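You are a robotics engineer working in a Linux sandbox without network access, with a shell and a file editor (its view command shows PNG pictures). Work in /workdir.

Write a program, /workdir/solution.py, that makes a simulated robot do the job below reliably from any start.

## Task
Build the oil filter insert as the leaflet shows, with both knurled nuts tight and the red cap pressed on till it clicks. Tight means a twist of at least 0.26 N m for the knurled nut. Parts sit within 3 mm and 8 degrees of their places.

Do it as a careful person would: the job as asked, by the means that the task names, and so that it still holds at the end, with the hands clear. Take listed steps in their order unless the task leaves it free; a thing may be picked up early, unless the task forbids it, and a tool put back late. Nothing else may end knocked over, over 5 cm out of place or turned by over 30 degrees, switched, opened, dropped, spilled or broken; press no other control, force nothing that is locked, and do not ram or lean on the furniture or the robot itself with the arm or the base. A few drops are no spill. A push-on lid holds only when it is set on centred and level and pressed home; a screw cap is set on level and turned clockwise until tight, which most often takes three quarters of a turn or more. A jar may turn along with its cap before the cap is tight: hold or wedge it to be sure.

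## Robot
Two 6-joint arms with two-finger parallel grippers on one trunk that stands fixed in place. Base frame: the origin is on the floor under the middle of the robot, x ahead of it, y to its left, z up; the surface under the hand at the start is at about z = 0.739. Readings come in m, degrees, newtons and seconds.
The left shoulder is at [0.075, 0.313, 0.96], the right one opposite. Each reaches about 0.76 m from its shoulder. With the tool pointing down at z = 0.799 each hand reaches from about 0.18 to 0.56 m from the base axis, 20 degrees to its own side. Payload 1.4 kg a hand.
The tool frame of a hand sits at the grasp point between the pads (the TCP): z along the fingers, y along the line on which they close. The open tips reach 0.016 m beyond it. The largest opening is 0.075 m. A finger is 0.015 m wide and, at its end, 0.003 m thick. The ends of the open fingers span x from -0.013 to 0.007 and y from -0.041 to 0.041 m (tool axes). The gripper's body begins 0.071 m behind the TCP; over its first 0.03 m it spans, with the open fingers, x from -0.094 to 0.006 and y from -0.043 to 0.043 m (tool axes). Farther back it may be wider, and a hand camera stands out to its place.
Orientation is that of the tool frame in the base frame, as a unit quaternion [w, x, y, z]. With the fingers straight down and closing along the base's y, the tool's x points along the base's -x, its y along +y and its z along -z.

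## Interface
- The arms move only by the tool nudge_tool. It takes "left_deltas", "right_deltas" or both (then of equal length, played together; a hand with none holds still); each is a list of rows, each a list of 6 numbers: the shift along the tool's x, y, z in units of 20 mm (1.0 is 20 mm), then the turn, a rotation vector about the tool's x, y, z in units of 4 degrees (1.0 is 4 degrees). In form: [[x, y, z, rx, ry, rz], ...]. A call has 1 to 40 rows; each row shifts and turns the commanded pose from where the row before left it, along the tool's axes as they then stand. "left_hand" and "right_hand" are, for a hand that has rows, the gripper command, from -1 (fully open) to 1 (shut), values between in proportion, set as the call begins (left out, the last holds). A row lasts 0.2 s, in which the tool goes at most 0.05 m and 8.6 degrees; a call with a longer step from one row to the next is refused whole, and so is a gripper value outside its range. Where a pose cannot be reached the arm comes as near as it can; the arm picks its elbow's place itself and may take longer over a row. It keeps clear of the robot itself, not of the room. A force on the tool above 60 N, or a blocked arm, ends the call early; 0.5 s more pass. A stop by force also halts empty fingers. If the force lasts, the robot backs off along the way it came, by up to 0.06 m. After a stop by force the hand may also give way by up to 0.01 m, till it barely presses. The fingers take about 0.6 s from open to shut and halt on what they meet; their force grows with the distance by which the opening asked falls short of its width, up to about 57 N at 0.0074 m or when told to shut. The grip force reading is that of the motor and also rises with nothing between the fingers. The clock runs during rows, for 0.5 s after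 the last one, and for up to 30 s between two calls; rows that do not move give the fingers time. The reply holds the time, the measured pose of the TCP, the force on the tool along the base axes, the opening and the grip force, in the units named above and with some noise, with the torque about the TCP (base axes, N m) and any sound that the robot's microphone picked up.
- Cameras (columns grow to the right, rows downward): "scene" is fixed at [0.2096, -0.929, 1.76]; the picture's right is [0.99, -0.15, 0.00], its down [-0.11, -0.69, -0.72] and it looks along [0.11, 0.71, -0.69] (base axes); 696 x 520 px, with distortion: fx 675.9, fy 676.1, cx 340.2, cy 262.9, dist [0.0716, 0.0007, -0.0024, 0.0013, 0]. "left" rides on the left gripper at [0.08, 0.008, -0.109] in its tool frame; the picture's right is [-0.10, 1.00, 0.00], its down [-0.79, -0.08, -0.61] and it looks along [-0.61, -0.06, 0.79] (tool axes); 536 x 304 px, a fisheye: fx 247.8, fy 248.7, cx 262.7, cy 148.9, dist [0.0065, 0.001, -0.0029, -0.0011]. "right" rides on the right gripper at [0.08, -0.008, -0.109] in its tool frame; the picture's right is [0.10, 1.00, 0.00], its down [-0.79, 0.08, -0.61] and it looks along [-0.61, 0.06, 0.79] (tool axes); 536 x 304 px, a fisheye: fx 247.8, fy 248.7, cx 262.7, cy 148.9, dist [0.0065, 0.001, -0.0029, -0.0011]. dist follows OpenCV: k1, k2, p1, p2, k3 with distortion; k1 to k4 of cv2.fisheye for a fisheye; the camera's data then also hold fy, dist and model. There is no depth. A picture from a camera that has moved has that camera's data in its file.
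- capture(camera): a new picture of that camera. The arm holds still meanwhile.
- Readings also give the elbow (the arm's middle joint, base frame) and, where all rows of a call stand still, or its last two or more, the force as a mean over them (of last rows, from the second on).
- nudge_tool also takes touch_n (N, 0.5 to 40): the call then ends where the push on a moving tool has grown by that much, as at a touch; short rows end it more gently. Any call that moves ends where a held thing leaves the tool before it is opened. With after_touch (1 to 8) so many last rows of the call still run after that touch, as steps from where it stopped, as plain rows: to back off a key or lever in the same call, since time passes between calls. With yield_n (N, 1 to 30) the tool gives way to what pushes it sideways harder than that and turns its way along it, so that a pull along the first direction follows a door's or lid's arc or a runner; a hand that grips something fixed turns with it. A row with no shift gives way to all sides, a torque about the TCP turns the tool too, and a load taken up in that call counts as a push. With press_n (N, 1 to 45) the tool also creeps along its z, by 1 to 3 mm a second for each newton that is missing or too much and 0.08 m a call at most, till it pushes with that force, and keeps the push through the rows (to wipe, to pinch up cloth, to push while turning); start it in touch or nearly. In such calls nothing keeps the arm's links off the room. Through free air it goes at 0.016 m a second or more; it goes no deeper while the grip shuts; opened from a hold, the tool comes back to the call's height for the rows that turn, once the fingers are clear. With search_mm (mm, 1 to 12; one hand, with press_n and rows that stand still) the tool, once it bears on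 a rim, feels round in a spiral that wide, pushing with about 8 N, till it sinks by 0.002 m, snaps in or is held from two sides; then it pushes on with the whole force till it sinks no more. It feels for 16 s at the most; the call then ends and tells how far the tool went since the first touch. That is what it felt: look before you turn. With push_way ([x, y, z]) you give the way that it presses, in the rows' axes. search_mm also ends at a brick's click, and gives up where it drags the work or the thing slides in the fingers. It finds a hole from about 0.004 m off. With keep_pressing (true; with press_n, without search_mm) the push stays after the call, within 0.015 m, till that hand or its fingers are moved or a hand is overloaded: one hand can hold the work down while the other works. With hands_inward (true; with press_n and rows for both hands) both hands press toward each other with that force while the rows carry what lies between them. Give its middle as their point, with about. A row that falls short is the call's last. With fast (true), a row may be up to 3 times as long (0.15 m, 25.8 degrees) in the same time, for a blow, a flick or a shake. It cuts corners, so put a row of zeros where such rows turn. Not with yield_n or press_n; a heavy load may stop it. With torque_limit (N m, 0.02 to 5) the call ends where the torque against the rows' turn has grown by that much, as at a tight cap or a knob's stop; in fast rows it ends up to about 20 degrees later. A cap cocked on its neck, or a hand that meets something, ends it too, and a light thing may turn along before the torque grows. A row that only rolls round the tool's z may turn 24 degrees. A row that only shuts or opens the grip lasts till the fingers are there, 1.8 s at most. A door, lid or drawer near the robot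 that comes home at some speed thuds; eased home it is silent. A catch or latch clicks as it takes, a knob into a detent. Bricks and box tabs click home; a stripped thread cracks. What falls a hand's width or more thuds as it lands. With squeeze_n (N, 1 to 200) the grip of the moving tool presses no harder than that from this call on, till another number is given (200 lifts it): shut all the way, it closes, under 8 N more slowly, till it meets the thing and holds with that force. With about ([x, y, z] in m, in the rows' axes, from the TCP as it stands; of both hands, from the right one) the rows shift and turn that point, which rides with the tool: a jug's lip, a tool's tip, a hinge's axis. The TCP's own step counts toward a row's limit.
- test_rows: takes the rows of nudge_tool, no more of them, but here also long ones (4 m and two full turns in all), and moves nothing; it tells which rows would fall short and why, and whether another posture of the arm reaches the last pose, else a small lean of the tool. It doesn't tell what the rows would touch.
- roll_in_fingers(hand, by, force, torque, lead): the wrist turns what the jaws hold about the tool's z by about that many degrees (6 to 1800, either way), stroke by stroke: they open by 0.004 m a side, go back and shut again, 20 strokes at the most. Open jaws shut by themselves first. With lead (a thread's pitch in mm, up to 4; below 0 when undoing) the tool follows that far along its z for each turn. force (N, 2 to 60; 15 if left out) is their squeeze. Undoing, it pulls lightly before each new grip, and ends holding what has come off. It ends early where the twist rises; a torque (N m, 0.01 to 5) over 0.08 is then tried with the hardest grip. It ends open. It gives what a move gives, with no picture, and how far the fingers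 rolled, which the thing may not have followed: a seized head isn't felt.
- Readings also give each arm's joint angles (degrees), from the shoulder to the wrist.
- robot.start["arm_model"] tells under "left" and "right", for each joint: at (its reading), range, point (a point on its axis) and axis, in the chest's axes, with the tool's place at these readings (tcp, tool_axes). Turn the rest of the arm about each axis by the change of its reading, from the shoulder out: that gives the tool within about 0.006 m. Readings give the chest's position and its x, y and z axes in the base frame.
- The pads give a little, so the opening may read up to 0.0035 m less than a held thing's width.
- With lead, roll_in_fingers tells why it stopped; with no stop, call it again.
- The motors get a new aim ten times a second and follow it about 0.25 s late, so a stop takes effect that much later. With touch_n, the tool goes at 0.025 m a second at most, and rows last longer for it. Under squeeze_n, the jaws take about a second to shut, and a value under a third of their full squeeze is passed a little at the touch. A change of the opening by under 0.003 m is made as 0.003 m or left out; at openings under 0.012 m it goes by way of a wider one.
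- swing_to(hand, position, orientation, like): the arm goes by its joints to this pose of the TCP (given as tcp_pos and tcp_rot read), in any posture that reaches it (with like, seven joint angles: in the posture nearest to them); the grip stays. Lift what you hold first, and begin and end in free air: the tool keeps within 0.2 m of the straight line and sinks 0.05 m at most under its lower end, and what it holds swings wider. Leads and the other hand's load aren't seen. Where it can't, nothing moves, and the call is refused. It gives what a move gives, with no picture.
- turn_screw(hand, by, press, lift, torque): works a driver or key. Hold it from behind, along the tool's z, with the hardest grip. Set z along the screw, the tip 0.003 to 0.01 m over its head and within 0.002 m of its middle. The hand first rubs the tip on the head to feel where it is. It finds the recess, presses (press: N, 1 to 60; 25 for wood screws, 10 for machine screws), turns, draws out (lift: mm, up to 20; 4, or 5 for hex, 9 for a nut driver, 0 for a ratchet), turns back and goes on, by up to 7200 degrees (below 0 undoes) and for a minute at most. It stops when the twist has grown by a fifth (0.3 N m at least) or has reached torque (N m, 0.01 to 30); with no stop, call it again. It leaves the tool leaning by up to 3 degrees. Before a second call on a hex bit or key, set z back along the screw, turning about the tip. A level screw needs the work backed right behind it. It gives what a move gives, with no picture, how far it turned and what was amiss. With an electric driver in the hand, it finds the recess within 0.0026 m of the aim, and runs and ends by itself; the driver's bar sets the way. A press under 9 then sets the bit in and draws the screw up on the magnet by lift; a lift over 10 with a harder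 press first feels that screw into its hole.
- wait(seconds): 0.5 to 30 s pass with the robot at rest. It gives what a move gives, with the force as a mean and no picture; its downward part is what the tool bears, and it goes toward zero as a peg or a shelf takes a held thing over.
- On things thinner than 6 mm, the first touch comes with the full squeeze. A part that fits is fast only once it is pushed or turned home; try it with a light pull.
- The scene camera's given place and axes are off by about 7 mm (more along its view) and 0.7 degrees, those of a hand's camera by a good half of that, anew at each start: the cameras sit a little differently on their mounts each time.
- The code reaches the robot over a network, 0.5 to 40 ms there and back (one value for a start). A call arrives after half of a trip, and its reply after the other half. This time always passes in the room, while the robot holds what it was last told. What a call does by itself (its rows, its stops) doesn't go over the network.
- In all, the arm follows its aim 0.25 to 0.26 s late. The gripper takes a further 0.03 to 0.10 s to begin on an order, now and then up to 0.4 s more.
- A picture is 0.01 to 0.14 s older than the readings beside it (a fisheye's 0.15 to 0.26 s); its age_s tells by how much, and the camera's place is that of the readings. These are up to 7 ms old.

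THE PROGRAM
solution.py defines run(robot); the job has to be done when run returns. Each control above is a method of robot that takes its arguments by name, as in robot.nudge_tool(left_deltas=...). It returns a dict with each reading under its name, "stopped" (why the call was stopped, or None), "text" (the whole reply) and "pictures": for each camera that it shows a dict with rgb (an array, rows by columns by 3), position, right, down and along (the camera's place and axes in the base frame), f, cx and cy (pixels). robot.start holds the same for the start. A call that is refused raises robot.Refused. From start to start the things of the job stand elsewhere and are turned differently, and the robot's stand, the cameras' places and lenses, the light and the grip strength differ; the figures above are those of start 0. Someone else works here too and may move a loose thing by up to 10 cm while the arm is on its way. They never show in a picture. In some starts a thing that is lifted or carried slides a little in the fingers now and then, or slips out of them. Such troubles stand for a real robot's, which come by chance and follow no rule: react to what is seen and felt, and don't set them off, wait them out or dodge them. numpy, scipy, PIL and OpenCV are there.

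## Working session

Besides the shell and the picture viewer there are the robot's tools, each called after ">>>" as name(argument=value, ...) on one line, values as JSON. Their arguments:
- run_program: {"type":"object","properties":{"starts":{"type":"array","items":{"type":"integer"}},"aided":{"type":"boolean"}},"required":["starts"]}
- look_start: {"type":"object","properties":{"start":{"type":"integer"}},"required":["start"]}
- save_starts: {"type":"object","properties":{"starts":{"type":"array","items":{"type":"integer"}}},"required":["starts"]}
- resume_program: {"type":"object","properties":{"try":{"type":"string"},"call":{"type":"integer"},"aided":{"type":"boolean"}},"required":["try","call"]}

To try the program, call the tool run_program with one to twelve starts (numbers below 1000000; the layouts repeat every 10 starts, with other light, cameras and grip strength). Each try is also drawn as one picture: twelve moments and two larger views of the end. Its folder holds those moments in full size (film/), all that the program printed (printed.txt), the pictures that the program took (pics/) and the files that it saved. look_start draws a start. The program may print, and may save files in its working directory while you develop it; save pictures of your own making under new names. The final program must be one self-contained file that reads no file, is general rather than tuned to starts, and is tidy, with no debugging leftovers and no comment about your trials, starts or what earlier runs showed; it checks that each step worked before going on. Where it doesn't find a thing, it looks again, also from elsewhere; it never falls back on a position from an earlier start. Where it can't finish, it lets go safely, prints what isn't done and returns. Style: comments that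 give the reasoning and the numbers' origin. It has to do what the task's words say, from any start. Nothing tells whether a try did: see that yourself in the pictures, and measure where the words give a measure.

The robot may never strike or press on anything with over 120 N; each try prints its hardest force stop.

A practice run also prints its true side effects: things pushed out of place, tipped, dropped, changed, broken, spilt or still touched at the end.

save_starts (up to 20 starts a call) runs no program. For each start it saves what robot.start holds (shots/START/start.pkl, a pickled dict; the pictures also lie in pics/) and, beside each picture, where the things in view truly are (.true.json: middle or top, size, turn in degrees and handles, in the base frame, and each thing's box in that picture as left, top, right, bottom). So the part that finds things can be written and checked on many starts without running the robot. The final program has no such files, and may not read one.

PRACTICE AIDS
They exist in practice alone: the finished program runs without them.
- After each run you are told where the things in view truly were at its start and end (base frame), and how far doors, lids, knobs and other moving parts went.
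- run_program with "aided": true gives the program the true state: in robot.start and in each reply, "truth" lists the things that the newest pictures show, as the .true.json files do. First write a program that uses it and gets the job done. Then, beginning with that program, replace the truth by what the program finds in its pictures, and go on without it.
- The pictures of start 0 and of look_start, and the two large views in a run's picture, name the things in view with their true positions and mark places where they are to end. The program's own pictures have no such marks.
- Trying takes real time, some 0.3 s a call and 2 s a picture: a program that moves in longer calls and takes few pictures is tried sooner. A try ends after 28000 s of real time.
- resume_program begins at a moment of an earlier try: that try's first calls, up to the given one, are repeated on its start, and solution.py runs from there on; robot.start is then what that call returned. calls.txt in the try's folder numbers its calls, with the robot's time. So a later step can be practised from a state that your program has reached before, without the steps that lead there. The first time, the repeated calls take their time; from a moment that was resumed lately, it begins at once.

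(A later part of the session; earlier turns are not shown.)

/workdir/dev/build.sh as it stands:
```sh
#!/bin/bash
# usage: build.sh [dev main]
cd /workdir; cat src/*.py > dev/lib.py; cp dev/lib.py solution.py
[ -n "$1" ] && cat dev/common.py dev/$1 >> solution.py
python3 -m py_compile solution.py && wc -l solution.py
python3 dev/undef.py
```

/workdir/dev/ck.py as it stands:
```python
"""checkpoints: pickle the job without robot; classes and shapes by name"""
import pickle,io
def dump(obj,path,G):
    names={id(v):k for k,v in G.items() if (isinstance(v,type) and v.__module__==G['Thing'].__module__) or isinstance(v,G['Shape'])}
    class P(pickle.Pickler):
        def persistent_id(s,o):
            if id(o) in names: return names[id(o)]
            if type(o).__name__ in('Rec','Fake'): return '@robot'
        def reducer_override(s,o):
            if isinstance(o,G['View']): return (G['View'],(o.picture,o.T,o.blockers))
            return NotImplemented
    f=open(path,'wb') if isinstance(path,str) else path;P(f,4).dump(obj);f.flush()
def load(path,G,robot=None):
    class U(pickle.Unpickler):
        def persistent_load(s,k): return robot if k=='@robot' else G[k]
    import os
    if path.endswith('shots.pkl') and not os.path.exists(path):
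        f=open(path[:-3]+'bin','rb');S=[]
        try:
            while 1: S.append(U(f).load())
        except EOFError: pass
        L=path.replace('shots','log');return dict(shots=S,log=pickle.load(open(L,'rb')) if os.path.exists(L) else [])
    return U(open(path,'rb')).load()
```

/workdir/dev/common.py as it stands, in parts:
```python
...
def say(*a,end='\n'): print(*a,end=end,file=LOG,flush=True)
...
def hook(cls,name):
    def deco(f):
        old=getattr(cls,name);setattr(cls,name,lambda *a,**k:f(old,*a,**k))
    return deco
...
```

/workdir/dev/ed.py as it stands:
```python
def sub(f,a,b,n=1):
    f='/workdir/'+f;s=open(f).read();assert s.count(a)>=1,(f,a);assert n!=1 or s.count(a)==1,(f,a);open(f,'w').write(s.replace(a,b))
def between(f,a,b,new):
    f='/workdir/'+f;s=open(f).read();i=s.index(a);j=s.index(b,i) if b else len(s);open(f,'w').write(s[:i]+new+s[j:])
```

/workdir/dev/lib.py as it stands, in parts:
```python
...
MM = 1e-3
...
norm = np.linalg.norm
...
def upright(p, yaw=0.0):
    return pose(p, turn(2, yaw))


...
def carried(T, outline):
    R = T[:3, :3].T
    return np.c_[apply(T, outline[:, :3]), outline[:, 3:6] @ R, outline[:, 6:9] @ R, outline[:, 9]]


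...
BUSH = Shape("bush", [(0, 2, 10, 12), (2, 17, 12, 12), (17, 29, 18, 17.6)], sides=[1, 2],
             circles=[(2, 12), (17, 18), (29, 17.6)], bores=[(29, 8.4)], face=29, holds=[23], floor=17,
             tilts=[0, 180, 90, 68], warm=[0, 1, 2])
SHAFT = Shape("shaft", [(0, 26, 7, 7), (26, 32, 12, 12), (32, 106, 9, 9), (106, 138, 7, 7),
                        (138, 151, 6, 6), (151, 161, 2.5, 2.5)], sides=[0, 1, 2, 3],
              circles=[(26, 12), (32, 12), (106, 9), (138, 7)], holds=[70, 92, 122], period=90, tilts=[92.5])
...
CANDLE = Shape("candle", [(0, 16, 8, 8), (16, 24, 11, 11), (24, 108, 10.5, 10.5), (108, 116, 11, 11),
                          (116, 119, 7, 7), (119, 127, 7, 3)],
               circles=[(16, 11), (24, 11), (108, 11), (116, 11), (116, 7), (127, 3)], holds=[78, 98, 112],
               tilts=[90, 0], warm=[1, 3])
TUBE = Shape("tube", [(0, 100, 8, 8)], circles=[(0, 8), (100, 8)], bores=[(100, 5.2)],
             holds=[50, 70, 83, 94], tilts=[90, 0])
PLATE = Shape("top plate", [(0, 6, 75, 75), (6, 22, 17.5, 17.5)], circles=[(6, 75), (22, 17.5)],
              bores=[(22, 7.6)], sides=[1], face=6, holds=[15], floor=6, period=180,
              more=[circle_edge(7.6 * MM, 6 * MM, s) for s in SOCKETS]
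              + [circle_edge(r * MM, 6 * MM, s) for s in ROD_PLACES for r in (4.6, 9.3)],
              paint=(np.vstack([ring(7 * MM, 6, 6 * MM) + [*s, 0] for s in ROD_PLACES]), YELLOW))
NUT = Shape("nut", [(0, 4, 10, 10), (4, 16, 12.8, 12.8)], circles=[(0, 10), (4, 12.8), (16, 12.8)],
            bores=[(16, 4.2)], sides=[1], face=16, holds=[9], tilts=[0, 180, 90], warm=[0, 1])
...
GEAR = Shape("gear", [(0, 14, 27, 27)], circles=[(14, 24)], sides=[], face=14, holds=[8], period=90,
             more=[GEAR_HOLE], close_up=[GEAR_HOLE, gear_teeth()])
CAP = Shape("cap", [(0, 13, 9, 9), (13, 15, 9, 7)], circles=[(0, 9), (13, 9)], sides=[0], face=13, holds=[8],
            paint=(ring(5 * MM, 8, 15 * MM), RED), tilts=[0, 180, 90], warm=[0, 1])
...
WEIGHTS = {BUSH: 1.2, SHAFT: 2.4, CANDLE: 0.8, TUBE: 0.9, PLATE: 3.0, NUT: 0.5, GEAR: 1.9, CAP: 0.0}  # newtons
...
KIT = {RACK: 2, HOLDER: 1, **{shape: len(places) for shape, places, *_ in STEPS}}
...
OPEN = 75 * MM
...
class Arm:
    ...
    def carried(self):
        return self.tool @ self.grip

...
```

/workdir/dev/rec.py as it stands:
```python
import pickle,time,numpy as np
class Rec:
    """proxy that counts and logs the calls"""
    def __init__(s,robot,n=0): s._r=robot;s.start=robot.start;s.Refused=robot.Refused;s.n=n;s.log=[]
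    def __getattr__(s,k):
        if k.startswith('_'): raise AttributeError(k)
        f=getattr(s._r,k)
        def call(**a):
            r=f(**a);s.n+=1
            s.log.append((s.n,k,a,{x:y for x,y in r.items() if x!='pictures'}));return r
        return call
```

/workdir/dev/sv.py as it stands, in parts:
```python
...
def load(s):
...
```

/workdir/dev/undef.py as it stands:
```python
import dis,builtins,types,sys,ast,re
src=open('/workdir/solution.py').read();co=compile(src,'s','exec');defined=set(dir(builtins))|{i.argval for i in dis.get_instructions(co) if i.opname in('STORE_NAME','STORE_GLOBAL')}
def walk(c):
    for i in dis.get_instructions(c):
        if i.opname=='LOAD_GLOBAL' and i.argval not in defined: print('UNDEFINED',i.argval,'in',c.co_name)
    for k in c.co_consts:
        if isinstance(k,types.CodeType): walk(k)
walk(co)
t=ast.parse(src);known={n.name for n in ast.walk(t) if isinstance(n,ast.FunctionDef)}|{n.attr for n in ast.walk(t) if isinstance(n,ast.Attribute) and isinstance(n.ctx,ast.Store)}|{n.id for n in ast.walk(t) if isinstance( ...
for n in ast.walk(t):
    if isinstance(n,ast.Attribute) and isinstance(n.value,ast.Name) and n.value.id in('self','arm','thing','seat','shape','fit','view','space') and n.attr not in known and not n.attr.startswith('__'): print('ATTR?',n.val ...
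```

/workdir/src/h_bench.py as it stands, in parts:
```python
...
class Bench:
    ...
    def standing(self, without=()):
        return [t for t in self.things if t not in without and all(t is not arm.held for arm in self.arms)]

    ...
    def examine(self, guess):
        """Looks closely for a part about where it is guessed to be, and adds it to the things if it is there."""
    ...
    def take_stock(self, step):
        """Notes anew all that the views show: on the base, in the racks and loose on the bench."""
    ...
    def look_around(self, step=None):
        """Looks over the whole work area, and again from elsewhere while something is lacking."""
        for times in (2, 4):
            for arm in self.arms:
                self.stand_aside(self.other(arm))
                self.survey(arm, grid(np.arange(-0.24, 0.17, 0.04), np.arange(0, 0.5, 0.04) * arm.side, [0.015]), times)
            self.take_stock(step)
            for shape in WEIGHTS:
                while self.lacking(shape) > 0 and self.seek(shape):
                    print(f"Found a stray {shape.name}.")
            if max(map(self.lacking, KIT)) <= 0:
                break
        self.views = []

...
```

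View /workdir/runs/050_start46/film.png

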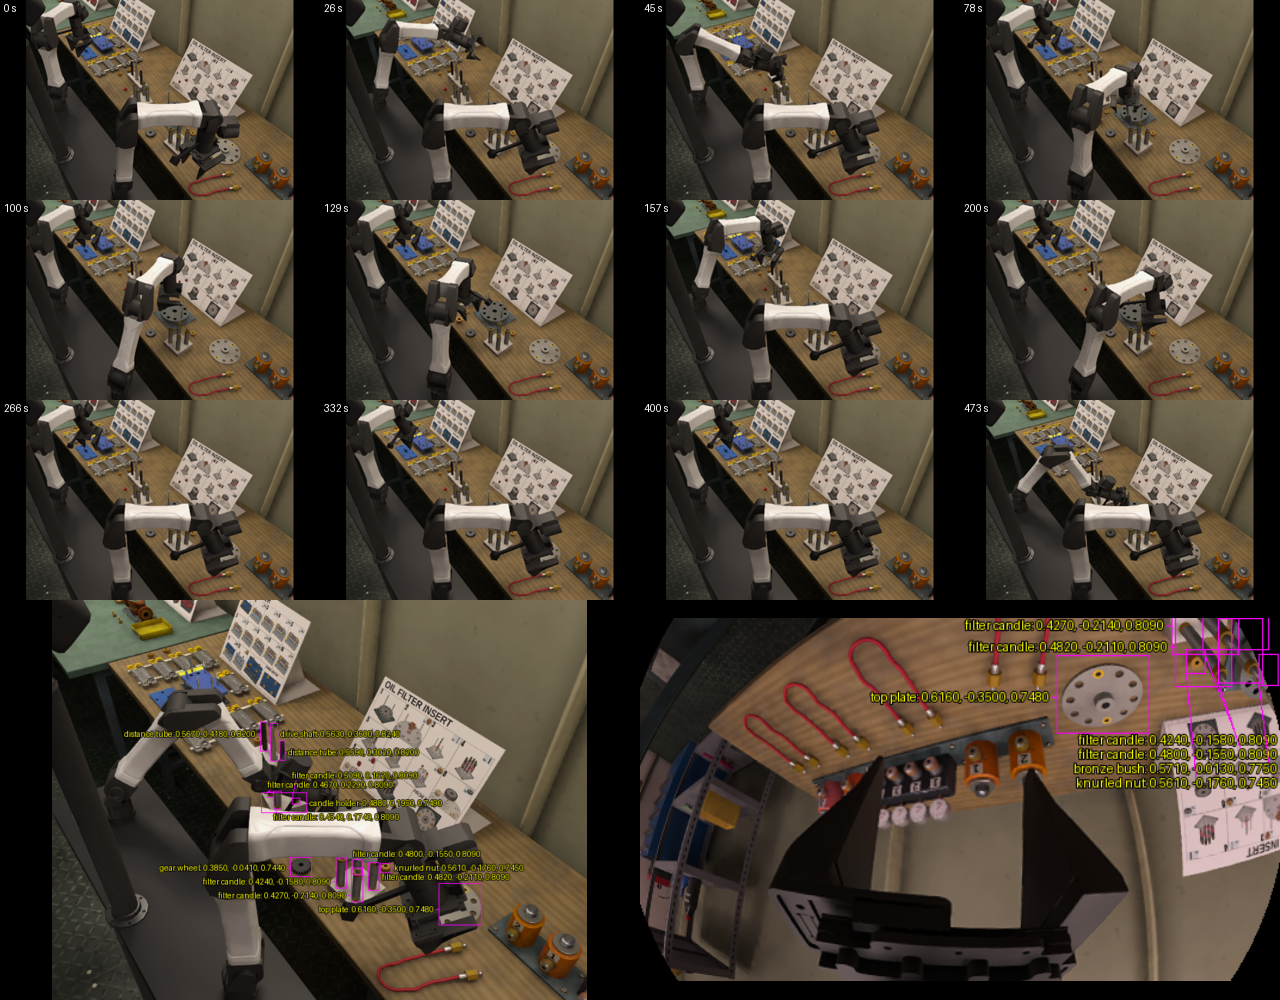

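>>> resume_program(try="049_start41", call=612, aided=true)

```text
start 41: the program ran to its end; ended at 1492 s after 122 calls; force stops 0; side effects: none; picture: runs/051_start41/film.png
truly, at the start (base frame, m): filter candle middle [0.487, 0.209, 0.806], turned -94.0 degrees; filter candle middle [0.543, 0.205, 0.806], turned -94.0 degrees; filter candle middle [0.484, 0.153, 0.806], turned -94.0 degrees; filter candle middle [0.54, 0.149, 0.806], turned -94.0 degrees; filter candle middle [0.498, -0.122, 0.806], turned -103.0 degrees; filter candle middle [0.552, -0.135, 0.806], turned -103.0 degrees; filter candle middle [0.485, -0.177, 0.806], turned -103.0 degrees; filter candle middle [0.54, -0.19, 0.806], turned -103.0 degrees; distance tube middle [0.491, 0.444, 0.816], turned -116.0 degrees; distance tube middle [0.439, 0.34, 0.816], turned -116.0 degrees; bronze bush middle [0.631, 0.158, 0.749], turned -132.0 degrees; drive shaft middle [0.465, 0.392, 0.82], turned -116.0 degrees; top plate middle [0.524, -0.329, 0.745], turned -96.0 degrees; gear wheel middle [0.376, -0.211, 0.741], turned -92.0 degrees; retaining cap middle [0.686, 0.289, 0.742], turned 158.0 degrees; knurled nut middle [0.408, 0.106, 0.742], turned -160.0 degrees
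truly, at the end (base frame, m): filter candle middle [0.549, -0.047, 0.822], turned -114.0 degrees; filter candle middle [0.555, 0.05, 0.822], turned -84.0 degrees; filter candle middle [0.531, 0.022, 0.822], turned -113.0 degrees; filter candle middle [0.529, -0.015, 0.822], turned -25.0 degrees; filter candle middle [0.626, 0.046, 0.822], turned -79.0 degrees; filter candle middle [0.643, -0.023, 0.822], turned -98.0 degrees; filter candle middle [0.645, 0.015, 0.822], turned -94.0 degrees; filter candle middle [0.619, -0.051, 0.822], turned -89.0 degrees; distance tube middle [0.491, 0.444, 0.816], turned -116.0 degrees; distance tube middle [0.439, 0.34, 0.816], turned -116.0 degrees; bronze bush middle [0.587, -0.001, 0.772], turned -136.0 degrees; drive shaft middle [0.587, -0.001, 0.84], turned -94.0 degrees; top plate middle [0.524, -0.329, 0.745], turned -96.0 degrees; gear wheel middle [0.376, -0.211, 0.741], turned -92.0 degrees; retaining cap middle [0.686, 0.289, 0.742], turned 158.0 degrees; knurled nut middle [0.408, 0.106, 0.742], turned -160.0 degrees
Found a stray candle.
```

```bash
cd /workdir; cut -c1-2000 runs/051_start41/log.txt | tail -4; echo 049_start45/ck550 > tmp/resume.txt && cat > dev/main_a.py <<'E'
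PRESS=40
E
dev/build.sh main_a.py
```

```text
662 stock 16 seat cand 2.4,0.1,-0.2 31 seat cand -0.4,-0.4,-0.1 83 seat cand 0.1,-0.3,0.3 84 seat cand -0.0,-0.5,-0.0 81 seat cand 0.5,-0.4,0.1 79 seat cand 1.0,0.1,0.4 84 seat cand 0.7,-0.0,0.1 82 seat cand -0.2,0.5,0.0 83 seat shaf 0.9,-0.9,-1.1 76 found cand -57.1,-160.7,-1.1 98 found cand -85.3,174.4,-0.8 96 found shaf -148.7,384.2,0.5 88 slot cand 1.2,0.9,1.8 22 slot cand 2.0,-0.4,-0.3 18 slot cand -1.5,-2.0,0.5 20 slot cand 0.8,-0.8,-3.0 18 slot cand 0.5,2.1,0.6 24 slot cand 2.2,1.4,-1.4 17 slot cand 2.0,-1.3,-1.2 20 slot cand 1.4,-1.5,0.3 16 slot tube -0.3,-0.6,0.8 86 slot tube -0.2,-0.2,0.8 88 found top  -40.8,-333.2,0.0 92 found gear -196.4,-225.4,-0.0 84 found nut -173.3,-154.3,0.1 84 found nut -186.0,94.3,0.2 83 found cap 78.8,295.6,0.5 92 lacking ['candle']
 sought cand 43.7,135.7,10.3 90 64672 candl l 120/78 STOPOVER seen 0.0,1.6,0.2 74 at 1.0,0.5,0.9 grip -0.3,-0.5,-0.6 82  grip 0.2,0.0,-0.2 68  hover -0.6,0.3,2.0 end 0.4,-0.3,0.9 askew 0.51 askew 0.21 sought cand -187.1,-49.3,10.6 90 69
708 candl r 65/98  seen 0.7,-0.1,0.7 84 at -1.7,-1.1,-1.1 grip 0.6,1.3,-0.4 86 B grip -0.0,-0.1,0.1 72  hover -0.7,-1.2,17.2 end 0.6,0.1,-0.5 askew 0.13 seen -0.3,-0.4,-0.4 85
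2157 solution.py
ATTR? fit any 1662
```

>>> resume_program(try="049_start45", call=550, aided=true)

```text
start 45: the program crashed; ended at 1083 s after 0 calls; force stops 0; side effects: cf top is still touched; picture: runs/052_start45/film.png
truly, at the start (base frame, m): filter candle middle [0.449, 0.222, 0.809], turned -86.0 degrees; filter candle middle [0.504, 0.227, 0.809], turned -86.0 degrees; filter candle middle [0.453, 0.167, 0.809], turned -86.0 degrees; filter candle middle [0.509, 0.171, 0.809], turned -86.0 degrees; filter candle middle [0.376, -0.137, 0.809], turned -101.0 degrees; filter candle middle [0.431, -0.148, 0.809], turned -101.0 degrees; filter candle middle [0.365, -0.192, 0.809], turned -101.0 degrees; filter candle middle [0.42, -0.203, 0.809], turned -101.0 degrees; distance tube middle [0.472, 0.423, 0.819], turned -123.0 degrees; distance tube middle [0.408, 0.326, 0.819], turned -123.0 degrees; bronze bush middle [0.608, 0.251, 0.752], turned -173.0 degrees; drive shaft middle [0.44, 0.374, 0.823], turned -123.0 degrees; top plate middle [0.529, -0.34, 0.748], turned 98.0 degrees; gear wheel middle [0.367, 0.057, 0.744], turned 125.0 degrees; retaining cap middle [0.385, 0.173, 0.745], turned -123.0 degrees; knurled nut middle [0.578, 0.191, 0.745], turned 106.0 degrees
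truly, at the end (base frame, m): filter candle middle [0.598, 0.031, 0.825], turned -114.0 degrees; filter candle middle [0.578, 0.063, 0.825], turned -93.0 degrees; filter candle middle [0.482, 0.001, 0.825], turned -133.0 degrees; filter candle middle [0.572, -0.034, 0.825], turned -98.0 degrees; filter candle middle [0.484, 0.038, 0.825], turned -83.0 degrees; filter candle middle [0.596, -0.005, 0.825], turned -74.0 degrees; filter candle middle [0.502, -0.029, 0.825], turned -124.0 degrees; distance tube middle [0.536, -0.044, 0.827], turned -170.0 degrees; bronze bush middle [0.54, 0.017, 0.775], turned -83.0 degrees; drive shaft middle [0.539, 0.017, 0.843], turned -155.0 degrees; top plate middle [0.54, 0.017, 0.888], turned 87.0 degrees; gear wheel middle [0.367, 0.057, 0.744], turned 125.0 degrees; retaining cap middle [0.385, 0.173, 0.745], turned -123.0 degrees; knurled nut middle [0.514, -0.193, 0.745], turned 22.0 degrees; candle holder middle [0.479, 0.197, 0.749], turned -86.0 degrees; filter leaflet middle [0.772, -0.065, 0.871], turned -88.0 degrees
Traceback (most recent call last):
  File "solution.py", line 2154, in run
    try: real_run(robot)
         ~~~~~~~~^^^^^^^
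  File "solution.py", line 2099, in run
    job = Job(robot)
  File "solution.py", line 2124, in <lambda>
    old=getattr(cls,name);setattr(cls,name,lambda *a,**k:f(old,*a,**k))
                                                         ~^^^^^^^^^^^^
  File "solution.py", line 2142, in _
    b.__dict__=ck.load(RESUME,globals(),robot);skip=['get_ready']+['look_around']*('/st' not in RESUME)
               ~~~~~~~^^^^^^^^^^^^^^^^^^^^^^^^
  File "/workdir/dev/ck.py", line 23, in load
    return U(open(path,'rb')).load()
             ~~~~^^^^^^^^^^^
FileNotFoundError: [Errno 2] No such file or directory: '/workdir/runs/049_start45/ck550.pkl'
```

```bash
cd /workdir; ls runs/049_start45 | tr '\n' ' '; sed -n 540,560p runs/049_start45/calls.txt | cut -c1-120; grep -n "^5[3-9][0-9] " runs/049_start45/log.txt | cut -c1-300
```

```text
calls.txt ck109.pkl ck139.pkl ck165.pkl ck191.pkl ck219.pkl ck246.pkl ck273.pkl ck300.pkl ck327.pkl ck353.pkl ck380.pkl ck410.pkl ck489.pkl ck520.pkl ck546.pkl ck772.pkl ck882.pkl ck908.pkl film film.png log.pkl log.txt pics printed.txt shots.bin solution.py st109.pkl st489.pkl st772.pkl tr440.pkl tr723.pkl tr986.pkl tr987.pkl 540 1065.4 s nudge_tool
541 1066.8 s nudge_tool
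542 1068.1 s nudge_tool
543 1069.6 s nudge_tool
544 1072.0 s nudge_tool
545 1073.0 s wait
546 1073.0 s capture
547 1078.0 s nudge_tool
548 1080.1 s nudge_tool
549 1081.6 s nudge_tool
550 1083.0 s nudge_tool
551 1084.5 s nudge_tool
552 1092.7 s nudge_tool
553 1093.8 s nudge_tool
554 1099.2 s nudge_tool
555 1100.7 s nudge_tool
556 1106.0 s nudge_tool
557 1107.4 s nudge_tool
558 1112.7 s nudge_tool
559 1114.3 s nudge_tool
560 1119.6 s nudge_tool
17:550 stroke left 45 38 -82
```

```bash
cd /workdir && echo 049_start45/ck546 > tmp/resume.txt && ls runs/$(cat tmp/resume.txt).pkl
```

```text
runs/049_start45/ck546.pkl
```

>>> resume_program(try="049_start45", call=546, aided=true)

```text
start 45: the program ran to its end; ended at 2046 s after 451 calls; force stops 0; side effects: none; picture: runs/053_start45/film.png
truly, at the start (base frame, m): filter candle middle [0.449, 0.222, 0.809], turned -86.0 degrees; filter candle middle [0.504, 0.227, 0.809], turned -86.0 degrees; filter candle middle [0.453, 0.167, 0.809], turned -86.0 degrees; filter candle middle [0.509, 0.171, 0.809], turned -86.0 degrees; filter candle middle [0.376, -0.137, 0.809], turned -101.0 degrees; filter candle middle [0.431, -0.148, 0.809], turned -101.0 degrees; filter candle middle [0.365, -0.192, 0.809], turned -101.0 degrees; filter candle middle [0.42, -0.203, 0.809], turned -101.0 degrees; distance tube middle [0.472, 0.423, 0.819], turned -123.0 degrees; distance tube middle [0.408, 0.326, 0.819], turned -123.0 degrees; bronze bush middle [0.608, 0.251, 0.752], turned -173.0 degrees; drive shaft middle [0.44, 0.374, 0.823], turned -123.0 degrees; top plate middle [0.529, -0.34, 0.748], turned 98.0 degrees; gear wheel middle [0.367, 0.057, 0.744], turned 125.0 degrees; retaining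 cap middle [0.385, 0.173, 0.745], turned -123.0 degrees; knurled nut middle [0.578, 0.191, 0.745], turned 106.0 degrees
truly, at the end (base frame, m): filter candle middle [0.598, 0.031, 0.825], turned -114.0 degrees; filter candle middle [0.507, 0.067, 0.825], turned -74.0 degrees; filter candle middle [0.578, 0.063, 0.825], turned -93.0 degrees; filter candle middle [0.482, 0.001, 0.825], turned -133.0 degrees; filter candle middle [0.572, -0.034, 0.825], turned -98.0 degrees; filter candle middle [0.484, 0.038, 0.825], turned -83.0 degrees; filter candle middle [0.596, -0.005, 0.825], turned -74.0 degrees; filter candle middle [0.502, -0.029, 0.825], turned -124.0 degrees; distance tube middle [0.536, -0.044, 0.827], turned -170.0 degrees; distance tube middle [0.544, 0.076, 0.827], turned 169.0 degrees; bronze bush middle [0.54, 0.017, 0.775], turned -83.0 degrees; drive shaft middle [0.539, 0.017, 0.843], turned -155.0 degrees; top plate middle [0.539, 0.017, 0.888], turned 86.0 degrees; gear wheel middle [0.539, 0.017, 0.907], turned 114.0 degrees; retaining cap middle [0.539, 0.017, 0.922], turned -148.0 degrees; knurled nut middle [0.543, 0.077, 0.891], turned 85.0 degrees
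The oil filter insert is built.
```

```bash
cd /workdir; cut -c1-1500 runs/053_start45/log.txt; cd dev; cat t74.py; python3 t74.py 053 45 | cut -c1-400
```

```text
550 stroke left 45 38 -82
  turns 5.94 620 0.17  0.19  0.32  0.30  0.25  0.36  0.37 
  turns 5.97 632 0.25  0.36  0.24  0.16  0.09  0.02  0.10  0.21 
  turns 6.00 645 0.19  0.26  0.19  0.23  0.07  0.12  0.18  0.34 
  turns 6.03 658 0.23  0.26  0.31  0.11  0.13  0.18  0.26  0.40 
  turns 6.05 671 0.25  0.21  0.14  0.04  0.13  0.32  0.41  0.36 
  turns 6.08 684 0.26  0.21  0.23  0.00  0.22  0.33  0.37  0.31 
  turns 6.11 697 0.34  0.21  0.14  0.04  0.27  0.41  0.36  0.28 
  turns 6.14 710 0.26  0.23  0.12  0.00  0.36  0.37  0.28  0.19 
722 nut r 30/9  seen 0.3,1.1,-0.2 76 at 0.9,0.2,0.2 grip 0.2,0.7,-0.1 69  grip -0.4,0.2,0.4 71  hover 0.8,-0.8,14.4 end -0.1,0.6,1.1 askew 0.03 seen -0.4,0.9,0.6 69
752 stroke right 45 97 -30
  turns 6.02 823 0.13  0.20  0.21  0.28  0.32  0.32  0.26  0.20 
  turns 6.05 836 0.16  0.23  0.31  0.33  0.30  0.35  0.23  0.25 
  turns 6.07 849 0.22  0.34  0.37  0.32  0.25  0.22  0.21  0.11 
  turns 6.10 862 -0.08  0.13  0.20  0.35  0.33  0.25  0.23  0.16 
  turns 6.13 875 0.27  0.34  0.49  0.27  0.25  0.07  0.07  0.18 
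  turns 6.16 888 0.23  0.33  0.31  0.27  0.15  0.02  0.19  0.38 
  turns 6.19 901 0.27  0.35  0.26  0.25  0.12  0.05  0.22  0.48 
  turns 6.21 914 -0.03  0.21  0.36  0.31  0.21  0.09  0.13  0.41 
926 gear r 35/8  seen 0.4,0.7,-0.3 88 at 0.0,0.0,-0.2 grip 0.3,0.5,-0.2 83  grip -0.0,0.0,-0.0 78  square -1.6,-0.6,0.2 25 60 grip -0.0,0.1,-0.0 75  square 0.1,0.0,0.2 4 64 grip -0.3,-0.0,0.4 72  square 0.2,-0.0,-0.3 -1 64 hover -0.2,0.7,14.5 end 0.3,0.3,0.8 askew 0.54 seen 0.5,0.5,0.0 82
963 cap r 35/8  seen -1.0,-0.4,-0.2 88 at -0.7,0.3,-0.0 grip -0.1,0.5,0.3 63  grip -0.6,0.1,1.0 85  hover -0.9,0.3,11.3 end 0.6,0.5,0.5 askew 0.29 22 -0.4,0.2,-2.4 snap 36 -1.2,-0.3,-2.7 snap 48 -0.9,-0.1,-3.1 snap seen -1.3,-0.5,0.0 83
import pickle,sys,re,numpy as np
for s in sys.argv[2:]:
    d='../runs/%s_start%s/'%(sys.argv[1],s);log={n:(k,a,r) for n,k,a,r in pickle.load(open(d+'log.pkl','rb'))}
    for l in open(d+'log.txt'):
        t=l.split()
        if len(t)>2 and t[1]=='stroke': h=t[2];print(s,*t[1:6])
        if t and t[0]=='turns':
            n=int(t[2]);m=len(l.split('TROUBLE')[0].split())-3
            def yaw(r):
                c=[(np.linalg.norm(np.subtract(x['centre'],r[h+'_tcp_pos'])),x['yaw']) for x in r['truth'] if 'knurled' in x['name']]
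                return '%.0f'%min(c)[1] if c and min(c)[0]<.06 else '?'
            R=[log[k][2] for k in range(n-1,n+m+1)]
            print('  ',t[1],'F%.0f'%R[1][h+'_finger_force'],'w %.1f %.1f %.1f'%tuple(R[i][h+'_width']*1e3 for i in(0,1,-1)),'T',*['%.0f'%(100*r[h+'_ft_torque'][2]) for r in R],'yaw',yaw(R[0]),yaw(R[1]),yaw(R[-1]))
45 stroke left 45 38 -82
   5.94 F54 w 24.4 24.4 24.8 T -2 -12 17 19 32 30 25 36 37 yaw -157 96 88
   5.97 F55 w 24.8 24.8 24.4 T 5 -2 25 36 24 16 9 2 10 21 yaw 88 88 88
   6.00 F55 w 24.8 24.8 24.4 T 5 -2 19 26 19 23 7 12 18 34 yaw 88 88 87
   6.03 F54 w 24.8 24.8 24.4 T 7 12 23 26 31 11 13 18 26 40 yaw 87 87 87
   6.05 F55 w 24.8 24.8 24.8 T 6 -9 25 21 14 4 13 32 41 36 yaw 87 87 86
   6.08 F54 w 24.8 24.8 24.8 T 10 7 26 21 23 0 22 33 37 31 yaw 86 86 86
   6.11 F55 w 24.8 24.8 24.8 T 4 13 34 21 14 4 27 41 36 28 yaw 86 86 85
   6.14 F54 w 24.8 24.8 24.8 T 6 11 26 23 12 0 36 37 28 19 yaw 85 85 84
45 stroke right 45 97 -30
   6.02 F55 w 24.4 24.4 24.8 T 3 -6 13 20 21 28 32 32 26 20 yaw ? ? ?
   6.05 F55 w 24.8 24.4 24.8 T 0 -18 16 23 31 33 30 35 23 25 yaw ? ? ?
   6.07 F55 w 24.8 24.1 24.8 T -5 -8 22 34 37 32 25 22 21 11 yaw ? ? ?
   6.10 F56 w 24.8 24.8 24.8 T 2 -10 -8 13 20 35 33 25 23 16 yaw ? ? ?
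   6.13 F54 w 24.8 24.4 24.4 T -2 5 27 34 49 27 25 7 7 18 yaw ? ? ?
   6.16 F55 w 24.8 24.1 24.1 T -6 -3 23 33 31 27 15 2 19 38 yaw ? ? ?
   6.19 F55 w 24.8 24.4 24.4 T -8 -8 27 35 26 25 12 5 22 48 yaw ? ? ?
   6.21 F55 w 24.8 24.8 24.4 T 0 -9 -3 21 36 31 21 9 13 41 yaw ? ? ?
```

```bash
cd /workdir; cut -c1-700 runs/049_start49/log.txt | head -6; cat dev/main_f.py; cat dev/t28.py dev/t70.py; for r in 035 036 037 038 039 040; do ls -d runs/${r}_*; tail -5 runs/${r}_*/printed.txt | cut -c1-300; done
```

```text
109 stock 34 leaflet 0.0,0.0,0.0 24.000000000000004 26.999999999999996 455.99999999999994 found cand -159.6,-147.0,-0.3 79 found cand -9.4,204.5,-0.7 78 found shaf 1.3,392.0,0.6 90 slot cand -0.5,0.7,0.6 88 slot cand 0.0,0.8,0.4 88 slot cand -0.4,0.1,0.7 89 slot cand 0.0,0.4,0.4 87 slot cand -1.0,-0.8,1.1 86 slot cand -0.8,-0.7,0.9 85 slot cand -1.1,-0.6,1.4 86 slot cand -1.0,-0.6,1.3 86 slot shaf -0.6,-0.5,0.5 80 slot tube 0.1,-0.2,0.3 84 slot tube -0.4,-0.4,0.7 89 found top  60.2,-306.3,-0.0 94 found gear -88.0,-325.5,-0.1 90 found bush -138.2,329.6,0.3 84 found nut -68.7,115.4,0.0 88 found nut -124.5,249.6,-0.2 86 found cap -116.4,-9.1,-0.3 76 lacking []
109 bush l 35/23  seen -0.4,0.5,0.5 75 at -0.1,0.3,-0.6 grip -0.1,-0.3,-0.2 84 B grip -0.1,0.1,0.0 88 B hover -0.2,0.6,19.1 end 0.4,-0.3,0.4 askew 0.20 seen 0.3,-0.7,0.3 86
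136 shaft l 45/70  seen 0.9,0.2,-0.2 82 at 2.3,0.6,1.7 grip 0.1,-0.3,-0.7 81  grip 0.1,-0.1,-0.0 84 B hover -0.2,-0.2,29.3 TROUBLE 157 the left arm was stopped in row 5 (left hand): the force on the tool passed its limit at 151 N (the readings are from after the stop); the commanded pose is now the measured one
 TROUBLE 159 the left arm fell short
 grip -0.3,0.7,0.8 31 216 stock 16 seat shaf -0.5,0.7,3.7 27 seat bush -1.6,-1.6,11.5 31 found cand -159.1,-146.8,-0.2 81 found cand -45.7,211.1,-1.2 79 found shaf 4.6,400.2,0.8 94 slot cand -0.6,0.2,0.4 88 slot cand -0.5,0.3,0.4 86 slot cand -0.5,0.0,0.0 84 slot cand -0.5,0.2,0.2 83 slot cand -1.1,-0.3,2.1 87 slot cand -0.8,-0.5,2.4 88 slot cand -1.7,0.1,2.1 86 slot cand -1.3,-0.5,2.1 84 slot shaf 3.8,-2.4,-0.5 18 slot tube 0.2,-0.5,-0.0 88 slot tube 0.1,-0.0,-0.1 87 found top  60.8,-306.3,-1.0 93 found gear -87.6,-325.9,-0.3 87 found nut -68.9,115.4,0.0 87 found nut -124.5,249.6,-0.3 85 found cap -116.5,-8.9,-0.0 74 lacking ['bush', 'shaft']
266 stock 32 seat shaf -0.4,-0.0,-0.5 24 found cand -159.5,-146.8,-0.4 81 found cand -45.8,211.1,-0.9 77 found shaf 4.5,400.2,0.8 94 slot cand -0.3,0.2,0.4 88 slot cand -0.0,0.5,0.2 85 slot cand -0.3,-0.0,0.6 85 slot cand 0.1,0.2,0.5 86 slot cand -1.1,-0.2,1.8 88 slot cand -0.7,-0.4,2.0 86 slot cand -1.5,0.1,1.7 86 slot cand -1.2,-0.5,1.7 84 slot shaf 4.5,-1.7,0.1 18 slot tube 0.2,-0.5,-0.0 87 slot tube -0.1,-0.5,0.5 85 found top  60.6,-306.4,-0.4 93 found gear -87.6,-325.9,-0.5 89 found nut -68.8,115.4,-0.0 86 found nut -124.5,249.5,-0.3 85 found cap -116.5,-8.9,-0.0 76 lacking ['bush', 'shaft']
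import os,json
RNG=np.random.default_rng(int.from_bytes(os.urandom(4),'little'))
def state(arm):
    T={t['name']:t for t in arm.reply['truth']};b,s=T['bronze bush'],T['drive shaft']
    return np.r_[(np.array(s['centre'])-b['centre'])*1e3-[0,0,69],b['yaw'],s['yaw'],s.get('tilt',0),b['centre'][2]*1e3,arm.width*1e3]
def record(*a):
    say(*a)
@hook(Job,'lower')
def _(old,b,arm,goal,place):
    if arm.held.shape is not SHAFT: return old(b,arm,goal,place)
    mouth=pose(13*MM*EZ)
    def at(level,a=0,side=0,tilt=0,c=0): return moved(goal@mouth,np.r_[side*MM*np.cos(a),side*MM*np.sin(a),level*MM,tilt*DEG*np.cos(c),tilt*DEG*np.sin(c),0])@inv(mouth)@inv(arm.grip)
    arm.approach(at(28.5),(6,4,2),EZ);arm.trace([at(z) for z in(26,24,22,20)])
    s0=last=state(arm);say('\nstart',s0)
    for k,tag in enumerate(open('/workdir/tmp/exp.txt').read().split()):
        tag=RNG.choice(tag.split('|'));a,c=RNG.uniform(0,6.28,2);t=2.5*('t' in tag);side=1.5 if 's' in tag else 3
        if tag[0]=='A': P=[at(z,a,side,t,c) for z in np.r_[20,20,np.linspace(20,1,17),np.linspace(1,20,17)]]
        if tag[0]=='B': P=[at(z,a+i*.05,side,t,c) for i,z in enumerate([20]+[10,1,10,20]*9)]
        if tag[0]=='F': P=[at(z,a+i*.05,side,t,c) for i,z in enumerate([20]+[8,-4,-4,8,20]*7)]
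        if tag[0]=='C': P=[at(5,a+x,side,t,c) for x in np.linspace(0,6.28,37)]
        if tag[0]=='D': P=[at(19,a+x,side,t,c) for x in np.linspace(0,6.28,37)]
        try: arm.trace(P)
        except Trouble as e: say(e)
        s=state(arm);ev=abs(wrap(s[3]-last[3],360))>6 or abs(wrap(s[4]-last[4],360))>2.5 or abs(s[6]-s0[6])>1.5
        say('X',tag,int(ev),s);last=s
        if abs(s[6]-s0[6])>1.5 or s[5]>5 or s[2]>25 or abs(s[7]-s0[7])>1 or arm.reply['stopped']: break
    raise KeyboardInterrupt
from sv import *
import sys
import pickle;d=dict(log=pickle.load(open('../runs/%s/log.pkl'%sys.argv[1],'rb')));lo,hi=map(int,sys.argv[2:4])
prev={}
for n,k,a,r in d['log']:
    if k=='capture': continue
    for h in('left','right'):
        q=np.delete(r[h+'_joint angles'],2);p=np.array(r[h+'_tcp_pos'])*1e3
        if lo<=n<=hi and h+'_deltas' in a:
            rows=np.array(a[h+'_deltas']);w,*x=r[h+'_tcp_rot'];R=Rotation.from_quat([*x,w]).as_matrix()
            print(n,h[0],len(rows),'cmd',(R@rows[:,:3].sum(0)*20).round(1),'got',(p-prev[h][0]).round(1),'dq',(q-prev[h][1]).round(1),'F',r[h+'_ft_force'],'w %.1f'%(r[h+'_width']*1e3),r['stopped'] or '')
        prev[h]=p,q

import pickle,sys
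run=sys.argv[1];lo,hi=map(int,sys.argv[2:4]);last=None
for n,k,a,r in pickle.load(open('../runs/%s/log.pkl'%run,'rb')):
    if lo<=n<=hi and r.get('truth'):
        cur=[(t['name'][:8],tuple(t['centre']),t.get('yaw'),t.get('tilt')) for t in r['truth']]
        seen=globals().setdefault('S',set());new=[c for c in cur if c not in seen];seen|=set(cur)
        h=[x for x in('left','right') if x+'_deltas' in a]
        if last: print(n,k[:4],*[(x[0],len(a[x+'_deltas']),r[x+'_tcp_pos'],r[x+'_width']) for x in h],*new[:3],(r.get('stopped') or '')[:60],r.get('heard') or '')
        last=cur
runs/035_start33
runs/036_start33
runs/037_start33
runs/038_start33
runs/039_start33
runs/040_start33
```

```bash
cd /workdir/dev && python3 t28.py 049_start49 152 160 | cut -c1-260; python3 t70.py 049_start49 153 162 | cut -c1-420; for r in 035 036 037 038 039 040; do echo $r $(grep -c "^X" ../runs/${r}_start33/log.txt); grep -v "^X [A-Za-z]* 0" ../runs/${r}_start33/log.txt | cut -c1-200 | tail -n +2; done
```

```text
152 l 4 cmd [ 0.5 -0.7 -1. ] got [ 0.2 -0.5 -2.6] dq [ 0.   0.9 -1.6  1.4  0.   0.5] F [-2.8, 2.0, -2.0] w 17.1 
153 l 4 cmd [-0.5  0.5 -4.1] got [ 0.3  0.1 -2.5] dq [ 0.   0.1  0.4 -0.6  0.   0. ] F [1.0, -1.3, -1.0] w 17.1 
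154 l 4 cmd [ 0.4  0.9 -2. ] got [ 0.3  0.6 -1.7] dq [-0.1  0.   0.5 -0.5  0.   0. ] F [0.3, 0.7, -0.9] w 17.1 
155 l 5 cmd [  0.9   1.8 -12.2] got [  0.4   1.  -12.3] dq [-0.1  1.   1.  -1.7  0.3  0. ] F [-2.0, 1.3, -1.2] w 17.1 
156 l 5 cmd [  3.7  -0.7 -18.8] got [35.9 -2.  55.9] dq [-0.9 -2.7 -0.3 -8.8  3.2 -0.8] F [0.2, 2.5, 5.4] w 13.1 stopped in row 5 (left hand): the force on the tool passed its limit at 151 N (the readings are from after the stop); the commanded pose is now the
157 l 6 cmd [-30.4  -5.8 -20.9] got [-19.1 -20.   -1.8] dq [ 1.5  0.  -1.8  4.4 -3.4  0.9] F [0.9, 1.1, 7.3] w 12.9 
158 l 30 cmd [-128.6  397.    44.6] got [-24.8 422.5  -9.2] dq [-41.1 -27.5  43.2 -10.5  -4.5 -13.4] F [1.2, -0.6, 7.2] w 12.9 
159 l 32 cmd [-326.5 -194.9   28.9] got [-252.5 -291.8  -73. ] dq [ 45.3  -3.6  10.2  26.4 -14.5   1.6] F [1.9, -1.5, -2.5] w 12.9 
160 l 31 cmd [ 15.3 372.5 105.5] got [233.7 285.2  51.7] dq [-46.1   2.2  -4.1 -29.6  11.6   4.1] F [0.0, -0.8, -1.0] w 12.9 
154 nudg ('l', 4, [0.5602, -0.0487, 0.8769], 0.0171) ('drive sh', (0.561, -0.042, 0.876), -85.0, 0)  
155 nudg ('l', 5, [0.5606, -0.0477, 0.8646], 0.0171) ('drive sh', (0.561, -0.041, 0.864), -85.0, 0)  
156 nudg ('l', 5, [0.5965, -0.0497, 0.9205], 0.0131) ('bronze b', (0.56, -0.045, 0.778), 3.0, 1) ('drive sh', (0.598, -0.04, 0.861), 180.0, 9) stopped in row 5 (left hand): the force on the tool passed i thud
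157 nudg ('l', 6, [0.5774, -0.0697, 0.9187], 0.0129) ('bronze b', (0.563, -0.039, 0.788), 13.0, 25) ('drive sh', (0.592, -0.067, 0.861), 174.0, 8)  
158 nudg ('l', 30, [0.5526, 0.3528, 0.9095], 0.0129) ('filter c', (0.49, 0.216, 0.812), -70.0, 0) ('filter c', (0.542, 0.236, 0.812), -72.0, 0) ('filter c', (0.509, 0.165, 0.812), -69.0, 0)  
159 nudg ('l', 32, [0.3001, 0.061, 0.8365], 0.0129) ('filter c', (0.458, 0.175, 0.812), -71.0, 0) ('filter c', (0.506, 0.202, 0.812), -72.0, 0) ('filter c', (0.485, 0.126, 0.812), -56.0, 0)  
160 nudg ('l', 31, [0.5338, 0.3462, 0.8882], 0.0129) ('drive sh', (0.512, 0.339, 0.836), -173.0, 29)  
161 wait  
162 capt  
035 8
start [   0.     0.    20.   -10.  -176.     0.   768.    16.9]
the shaft slipped out of the fingers
X B 1 [ -95. -139.  -96.  -20.  145.   92.  768.    0.]
036 6
start [   1.     0.    20.   -10.  -176.     0.   768.    17.2]
X F 1 [   0.     1.    19.   -81.  -136.     0.   768.    16.9]
X Ft 1 [   4.     1.    20.     8.  -109.     4.   768.    17.2]
X A 1 [   1.    -2.     1.   134.  -109.     2.   784.    17.2]
037 6
start [  -1.     0.    20.   -10.  -176.     0.   768.    17.2]
X At 1 [   1.    -2.    20.  -168.   180.     2.   768.    17.2]
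X At 1 [  0.   -3.    5.  171.  177.    1.  784.   17.2]
038 11
start [   1.     0.    21.   -10.  -176.     0.   768.    17.2]
X F 1 [-213.   151.    49.    65.   168.    42.   746.    17.2]
039 4
start [   1.     1.    20.   -10.  -176.     0.   768.    17.2]
X B 1 [ -1.    1.   18.   62.  153.    1.  769.   17.2]
X F 1 [ -2.    1.    2.   14.  158.    1.  784.   17.2]
040 12
start [   0.     1.    18.   -10.  -176.     0.   768.    16.9]
X Ft 1 [   0.     0.    16.  -137.  -180.     1.   771.    17.6]
```

```bash
cd /workdir/dev && cat t67.py; for p in 022 033 049; do python3 t67.py $p | cut -c1-220; done; grep -h "left the tool" ../runs/0*/calls.txt | wc -l
```

```text
import sys,re,glob
for pre in sys.argv[1:]:
  for f in sorted(glob.glob('/workdir/runs/%s*/log.txt'%pre)):
    out=[];n=0
    for l in open(f):
        t=l.split()
        if len(t)<4 or not t[0].isdigit() or t[2] not in 'lr': continue
        n+=1
        g=[[float(x) for x in t[i+1].split(',')] for i,w in enumerate(t) if w=='grip']
        for k,x in enumerate(g[:3]):
            if max(map(abs,x))>3.2: out.append('%s#%d:%.0f,%.0f'%(t[1],k,x[0],x[2]))
        if 'slipped' in l: out.append('%s#%d:OUT'%(t[1],len(g)))
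    print(f.split('/')[-2],n,*out)
022_start10 16
022_start11 18 bush#1:OUT candl#0:2,4 gear#2:OUT
022_start12 16 nut#0:4,8
022_start13 12
022_start14 16
022_start15 12
022_start16 12 candl#0:6,7 tube#0:OUT
022_start17 17 gear#2:OUT
022_start18 16
022_start19 12
033_start30 15 gear#2:4,10
033_start31 16
033_start32 16
033_start33 16
033_start34 2
033_start35 12 bush#1:-0,4
033_start36 12 tube#2:18,14
033_start37 18
033_start38 16
033_start39 2
049_start40 16 shaft#0:2,-4
049_start41 12 candl#0:OUT candl#1:OUT candl#0:7,7
049_start42 16
049_start43 16
049_start44 16
049_start45 14
049_start46 1 bush#1:OUT
049_start47 16
049_start48 16 candl#0:0,8 candl#0:5,10 candl#0:2,4
049_start49 2
0
```

```bash
cd /workdir; ls shots | tr '\n' ' '; python3 - <<'E'
import glob,pickle,collections
c=collections.Counter();S=set()
for f in glob.glob('runs/0[2-4]*_start*/log.pkl'):
    s=f.split('_start')[1].split('/')[0]
    if s in S: continue
    L=pickle.load(open(f,'rb'))
    if not L or L[0][0]!=1: continue
    S.add(s);seen={}
    for n,k,a,r in L[:100]:
        for t in r.get('truth') or []: seen[(t['name'],tuple(t['centre']))]=t.get('tilt')
    for (nm,_),t in seen.items(): c[nm,t]+=1
print(len(S),[x for x in c.items() if x[0][1] or x[0][0] in('knurled nut','retaining cap','bronze bush','gear wheel')])
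E
```

```text
0 1 10 11 12 13 14 15 16 17 18 19 2 3 4 5 6 7 8 9 22 [(('bronze bush', 0), 22), (('gear wheel', 0), 22), (('retaining cap', 0), 22), (('knurled nut', 0), 26), (('hose plug', 90), 1)]
```

>>> save_starts(starts=[1000,1001,1002,1003,1004,1005,1006,1007,1008,1009,1010,1011,1012,1013,1014,1015,1016,1017,1018,1019])

```text
shots/1000: start.pkl, pics/000_scene.true.json, pics/000_right.true.json, pics/000_left.true.json
shots/1001: start.pkl, pics/000_scene.true.json, pics/000_right.true.json, pics/000_left.true.json
shots/1002: start.pkl, pics/000_scene.true.json, pics/000_right.true.json, pics/000_left.true.json
shots/1003: start.pkl, pics/000_scene.true.json, pics/000_right.true.json, pics/000_left.true.json
shots/1004: start.pkl, pics/000_scene.true.json, pics/000_right.true.json, pics/000_left.true.json
shots/1005: start.pkl, pics/000_scene.true.json, pics/000_right.true.json, pics/000_left.true.json
shots/1006: start.pkl, pics/000_scene.true.json, pics/000_right.true.json, pics/000_left.true.json
shots/1007: start.pkl, pics/000_scene.true.json, pics/000_right.true.json, pics/000_left.true.json
shots/1008: start.pkl, pics/000_scene.true.json, pics/000_right.true.json, pics/000_left.true.json
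shots/1009: start.pkl, pics/000_scene.true.json, pics/000_right.true.json, pics/000_left.true.json
shots/1010: start.pkl, pics/000_scene.true.json, pics/000_right.true.json, pics/000_left.true.json
shots/1011: start.pkl, pics/000_scene.true.json, pics/000_right.true.json, pics/000_left.true.json
shots/1012: start.pkl, pics/000_scene.true.json, pics/000_right.true.json, pics/000_left.true.json
shots/1013: start.pkl, pics/000_scene.true.json, pics/000_right.true.json, pics/000_left.true.json
shots/1014: start.pkl, pics/000_scene.true.json, pics/000_right.true.json, pics/000_left.true.json
shots/1015: start.pkl, pics/000_scene.true.json, pics/000_right.true.json, pics/000_left.true.json
shots/1016: start.pkl, pics/000_scene.true.json, pics/000_right.true.json, pics/000_left.true.json
shots/1017: start.pkl, pics/000_scene.true.json, pics/000_right.true.json, pics/000_left.true.json
shots/1018: start.pkl, pics/000_scene.true.json, pics/000_right.true.json, pics/000_left.true.json
shots/1019: start.pkl, pics/000_scene.true.json, pics/000_right.true.json, pics/000_left.true.json
```

```bash
cd /workdir; python3 - <<'E'
import glob,json,collections
c=collections.Counter();sz=collections.defaultdict(set)
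for d in glob.glob('shots/*'):
    seen={}
    for f in glob.glob(d+'/pics/*.true.json'):
        J=json.load(open(f))
        J=J if isinstance(J,list) else J.get('things',J)
        for t in J: seen[t['name'],tuple(t.get('centre',()))]=t
    for (n,_),t in seen.items(): c[n,t.get('tilt')]+=1;sz[n].add(tuple(t.get('size',())))
print([x for x in c.items() if x[0][1] or x[0][0] in('knurled nut','retaining cap','bronze bush','gear wheel','top plate')])
print({k:v for k,v in sz.items() if k in('knurled nut','retaining cap','bronze bush','gear wheel','top plate','filter candle','drive shaft')})
E
```

```text
[(('bronze bush', 0), 40), (('top plate', 0), 40), (('gear wheel', 0), 40), (('retaining cap', 0), 40), (('knurled nut', 0), 40)]
{'filter candle': {(0.022, 0.022, 0.127)}, 'bronze bush': {(0.036, 0.036, 0.029)}, 'drive shaft': {(0.024, 0.024, 0.161)}, 'top plate': {(0.15, 0.15, 0.022)}, 'gear wheel': {(0.054, 0.054, 0.014)}, 'retaining cap': {(0.018, 0.018, 0.015)}, 'knurled nut': {(0.026, 0.026, 0.016)}}
```

```bash
cd /workdir && cp -r src tmp/src_ctx11 && cd dev && python3 - <<'E'
from ed import *
sub('src/h_bench.py','''            self.take_stock(step)
            for shape in WEIGHTS:
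''','''            known = np.array([thing.place for thing in self.things])
            self.take_stock(step)
            # From afar, a small part that has tumbled onto another face can pass for upright.
            for thing in self.standing(self.seats) if step else ():
                if len(thing.shape.rests) > 2 and norm(known - thing.place, axis=1).min() > 4 * MM:
                    self.examine(thing)
            for shape in WEIGHTS:
''')
E
cat > main_i.py <<'E'
# drop experiment
import os
RNG=np.random.default_rng(int.from_bytes(os.urandom(4),'little'))
P={BUSH:.5,SHAFT:.35,CANDLE:.15,TUBE:.25,PLATE:.3,NUT:.35,GEAR:.35,CAP:.7};FUSE=[None];TRIED=[];FAILS=collections.Counter()
@hook(Job,'tighten')
def _(old,b,seat): pass
@hook(Job,'work_on')
def _(old,b,seat):
    FUSE[0]=RNG.uniform(0,.9) if seat not in TRIED and RNG.random()<P[seat.shape] else None
    TRIED.append(seat)
    try: old(b,seat)
    except Trouble as e:
        FAILS[seat]+=3 if 'no loose' in str(e) or 'no hand' in str(e) else 1
        if FAILS[seat]<4: raise
        say(' GIVEUP',b.arms[0].robot.n,e);print('GIVEUP',seat.shape.name,e)
        if seat.shape not in(CANDLE,NUT,TUBE) or sum(v>3 for v in FAILS.values())>2: raise KeyboardInterrupt
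        b.seats.remove(seat);KIT[seat.shape]-=1
        raise
@hook(Arm,'send')
def _(old,a,postures,opening=None,**o):
    if a.held and FUSE[0] is not None and sys._getframe(2).f_code.co_name=='follow':
        k=int(FUSE[0]*(len(postures)-3))+1;FUSE[0]=None
        old(a,postures[:k]);say(' DROP',a.robot.n,(a.carried[:3,3]*1e3).round(),end='')
        old(a,postures[k:k+3],opening=min(a.width+12*MM,OPEN));old(a,[a.aim]*5,opening=0)
        say(' STILL HELD',end='');postures=postures[k+3:] or [a.aim]
    return old(a,postures,opening,**o)
E
cd .. && dev/build.sh main_i.py; echo 049_start45/ck546 > tmp/resume.txt; grep -n "def standing" -A2 src/h_bench.py
```

```text
2187 solution.py
ATTR? fit any 1667
46:    def standing(self, without=()):
47-        return [t for t in self.things if t not in without and all(t is not arm.held for arm in self.arms)]
48-
```

```bash
cd /workdir && echo 049_start46/ck109 > tmp/resume.txt && ls runs/$(cat tmp/resume.txt).pkl && cat >> solution.py <<'E'
P[BUSH]=1;P[SHAFT]=1
@hook(Job,'work_on')
def _(old,b,seat):
    if seat.shape is CANDLE: raise KeyboardInterrupt
    old(b,seat)
E
```

```text
runs/049_start46/ck109.pkl
```

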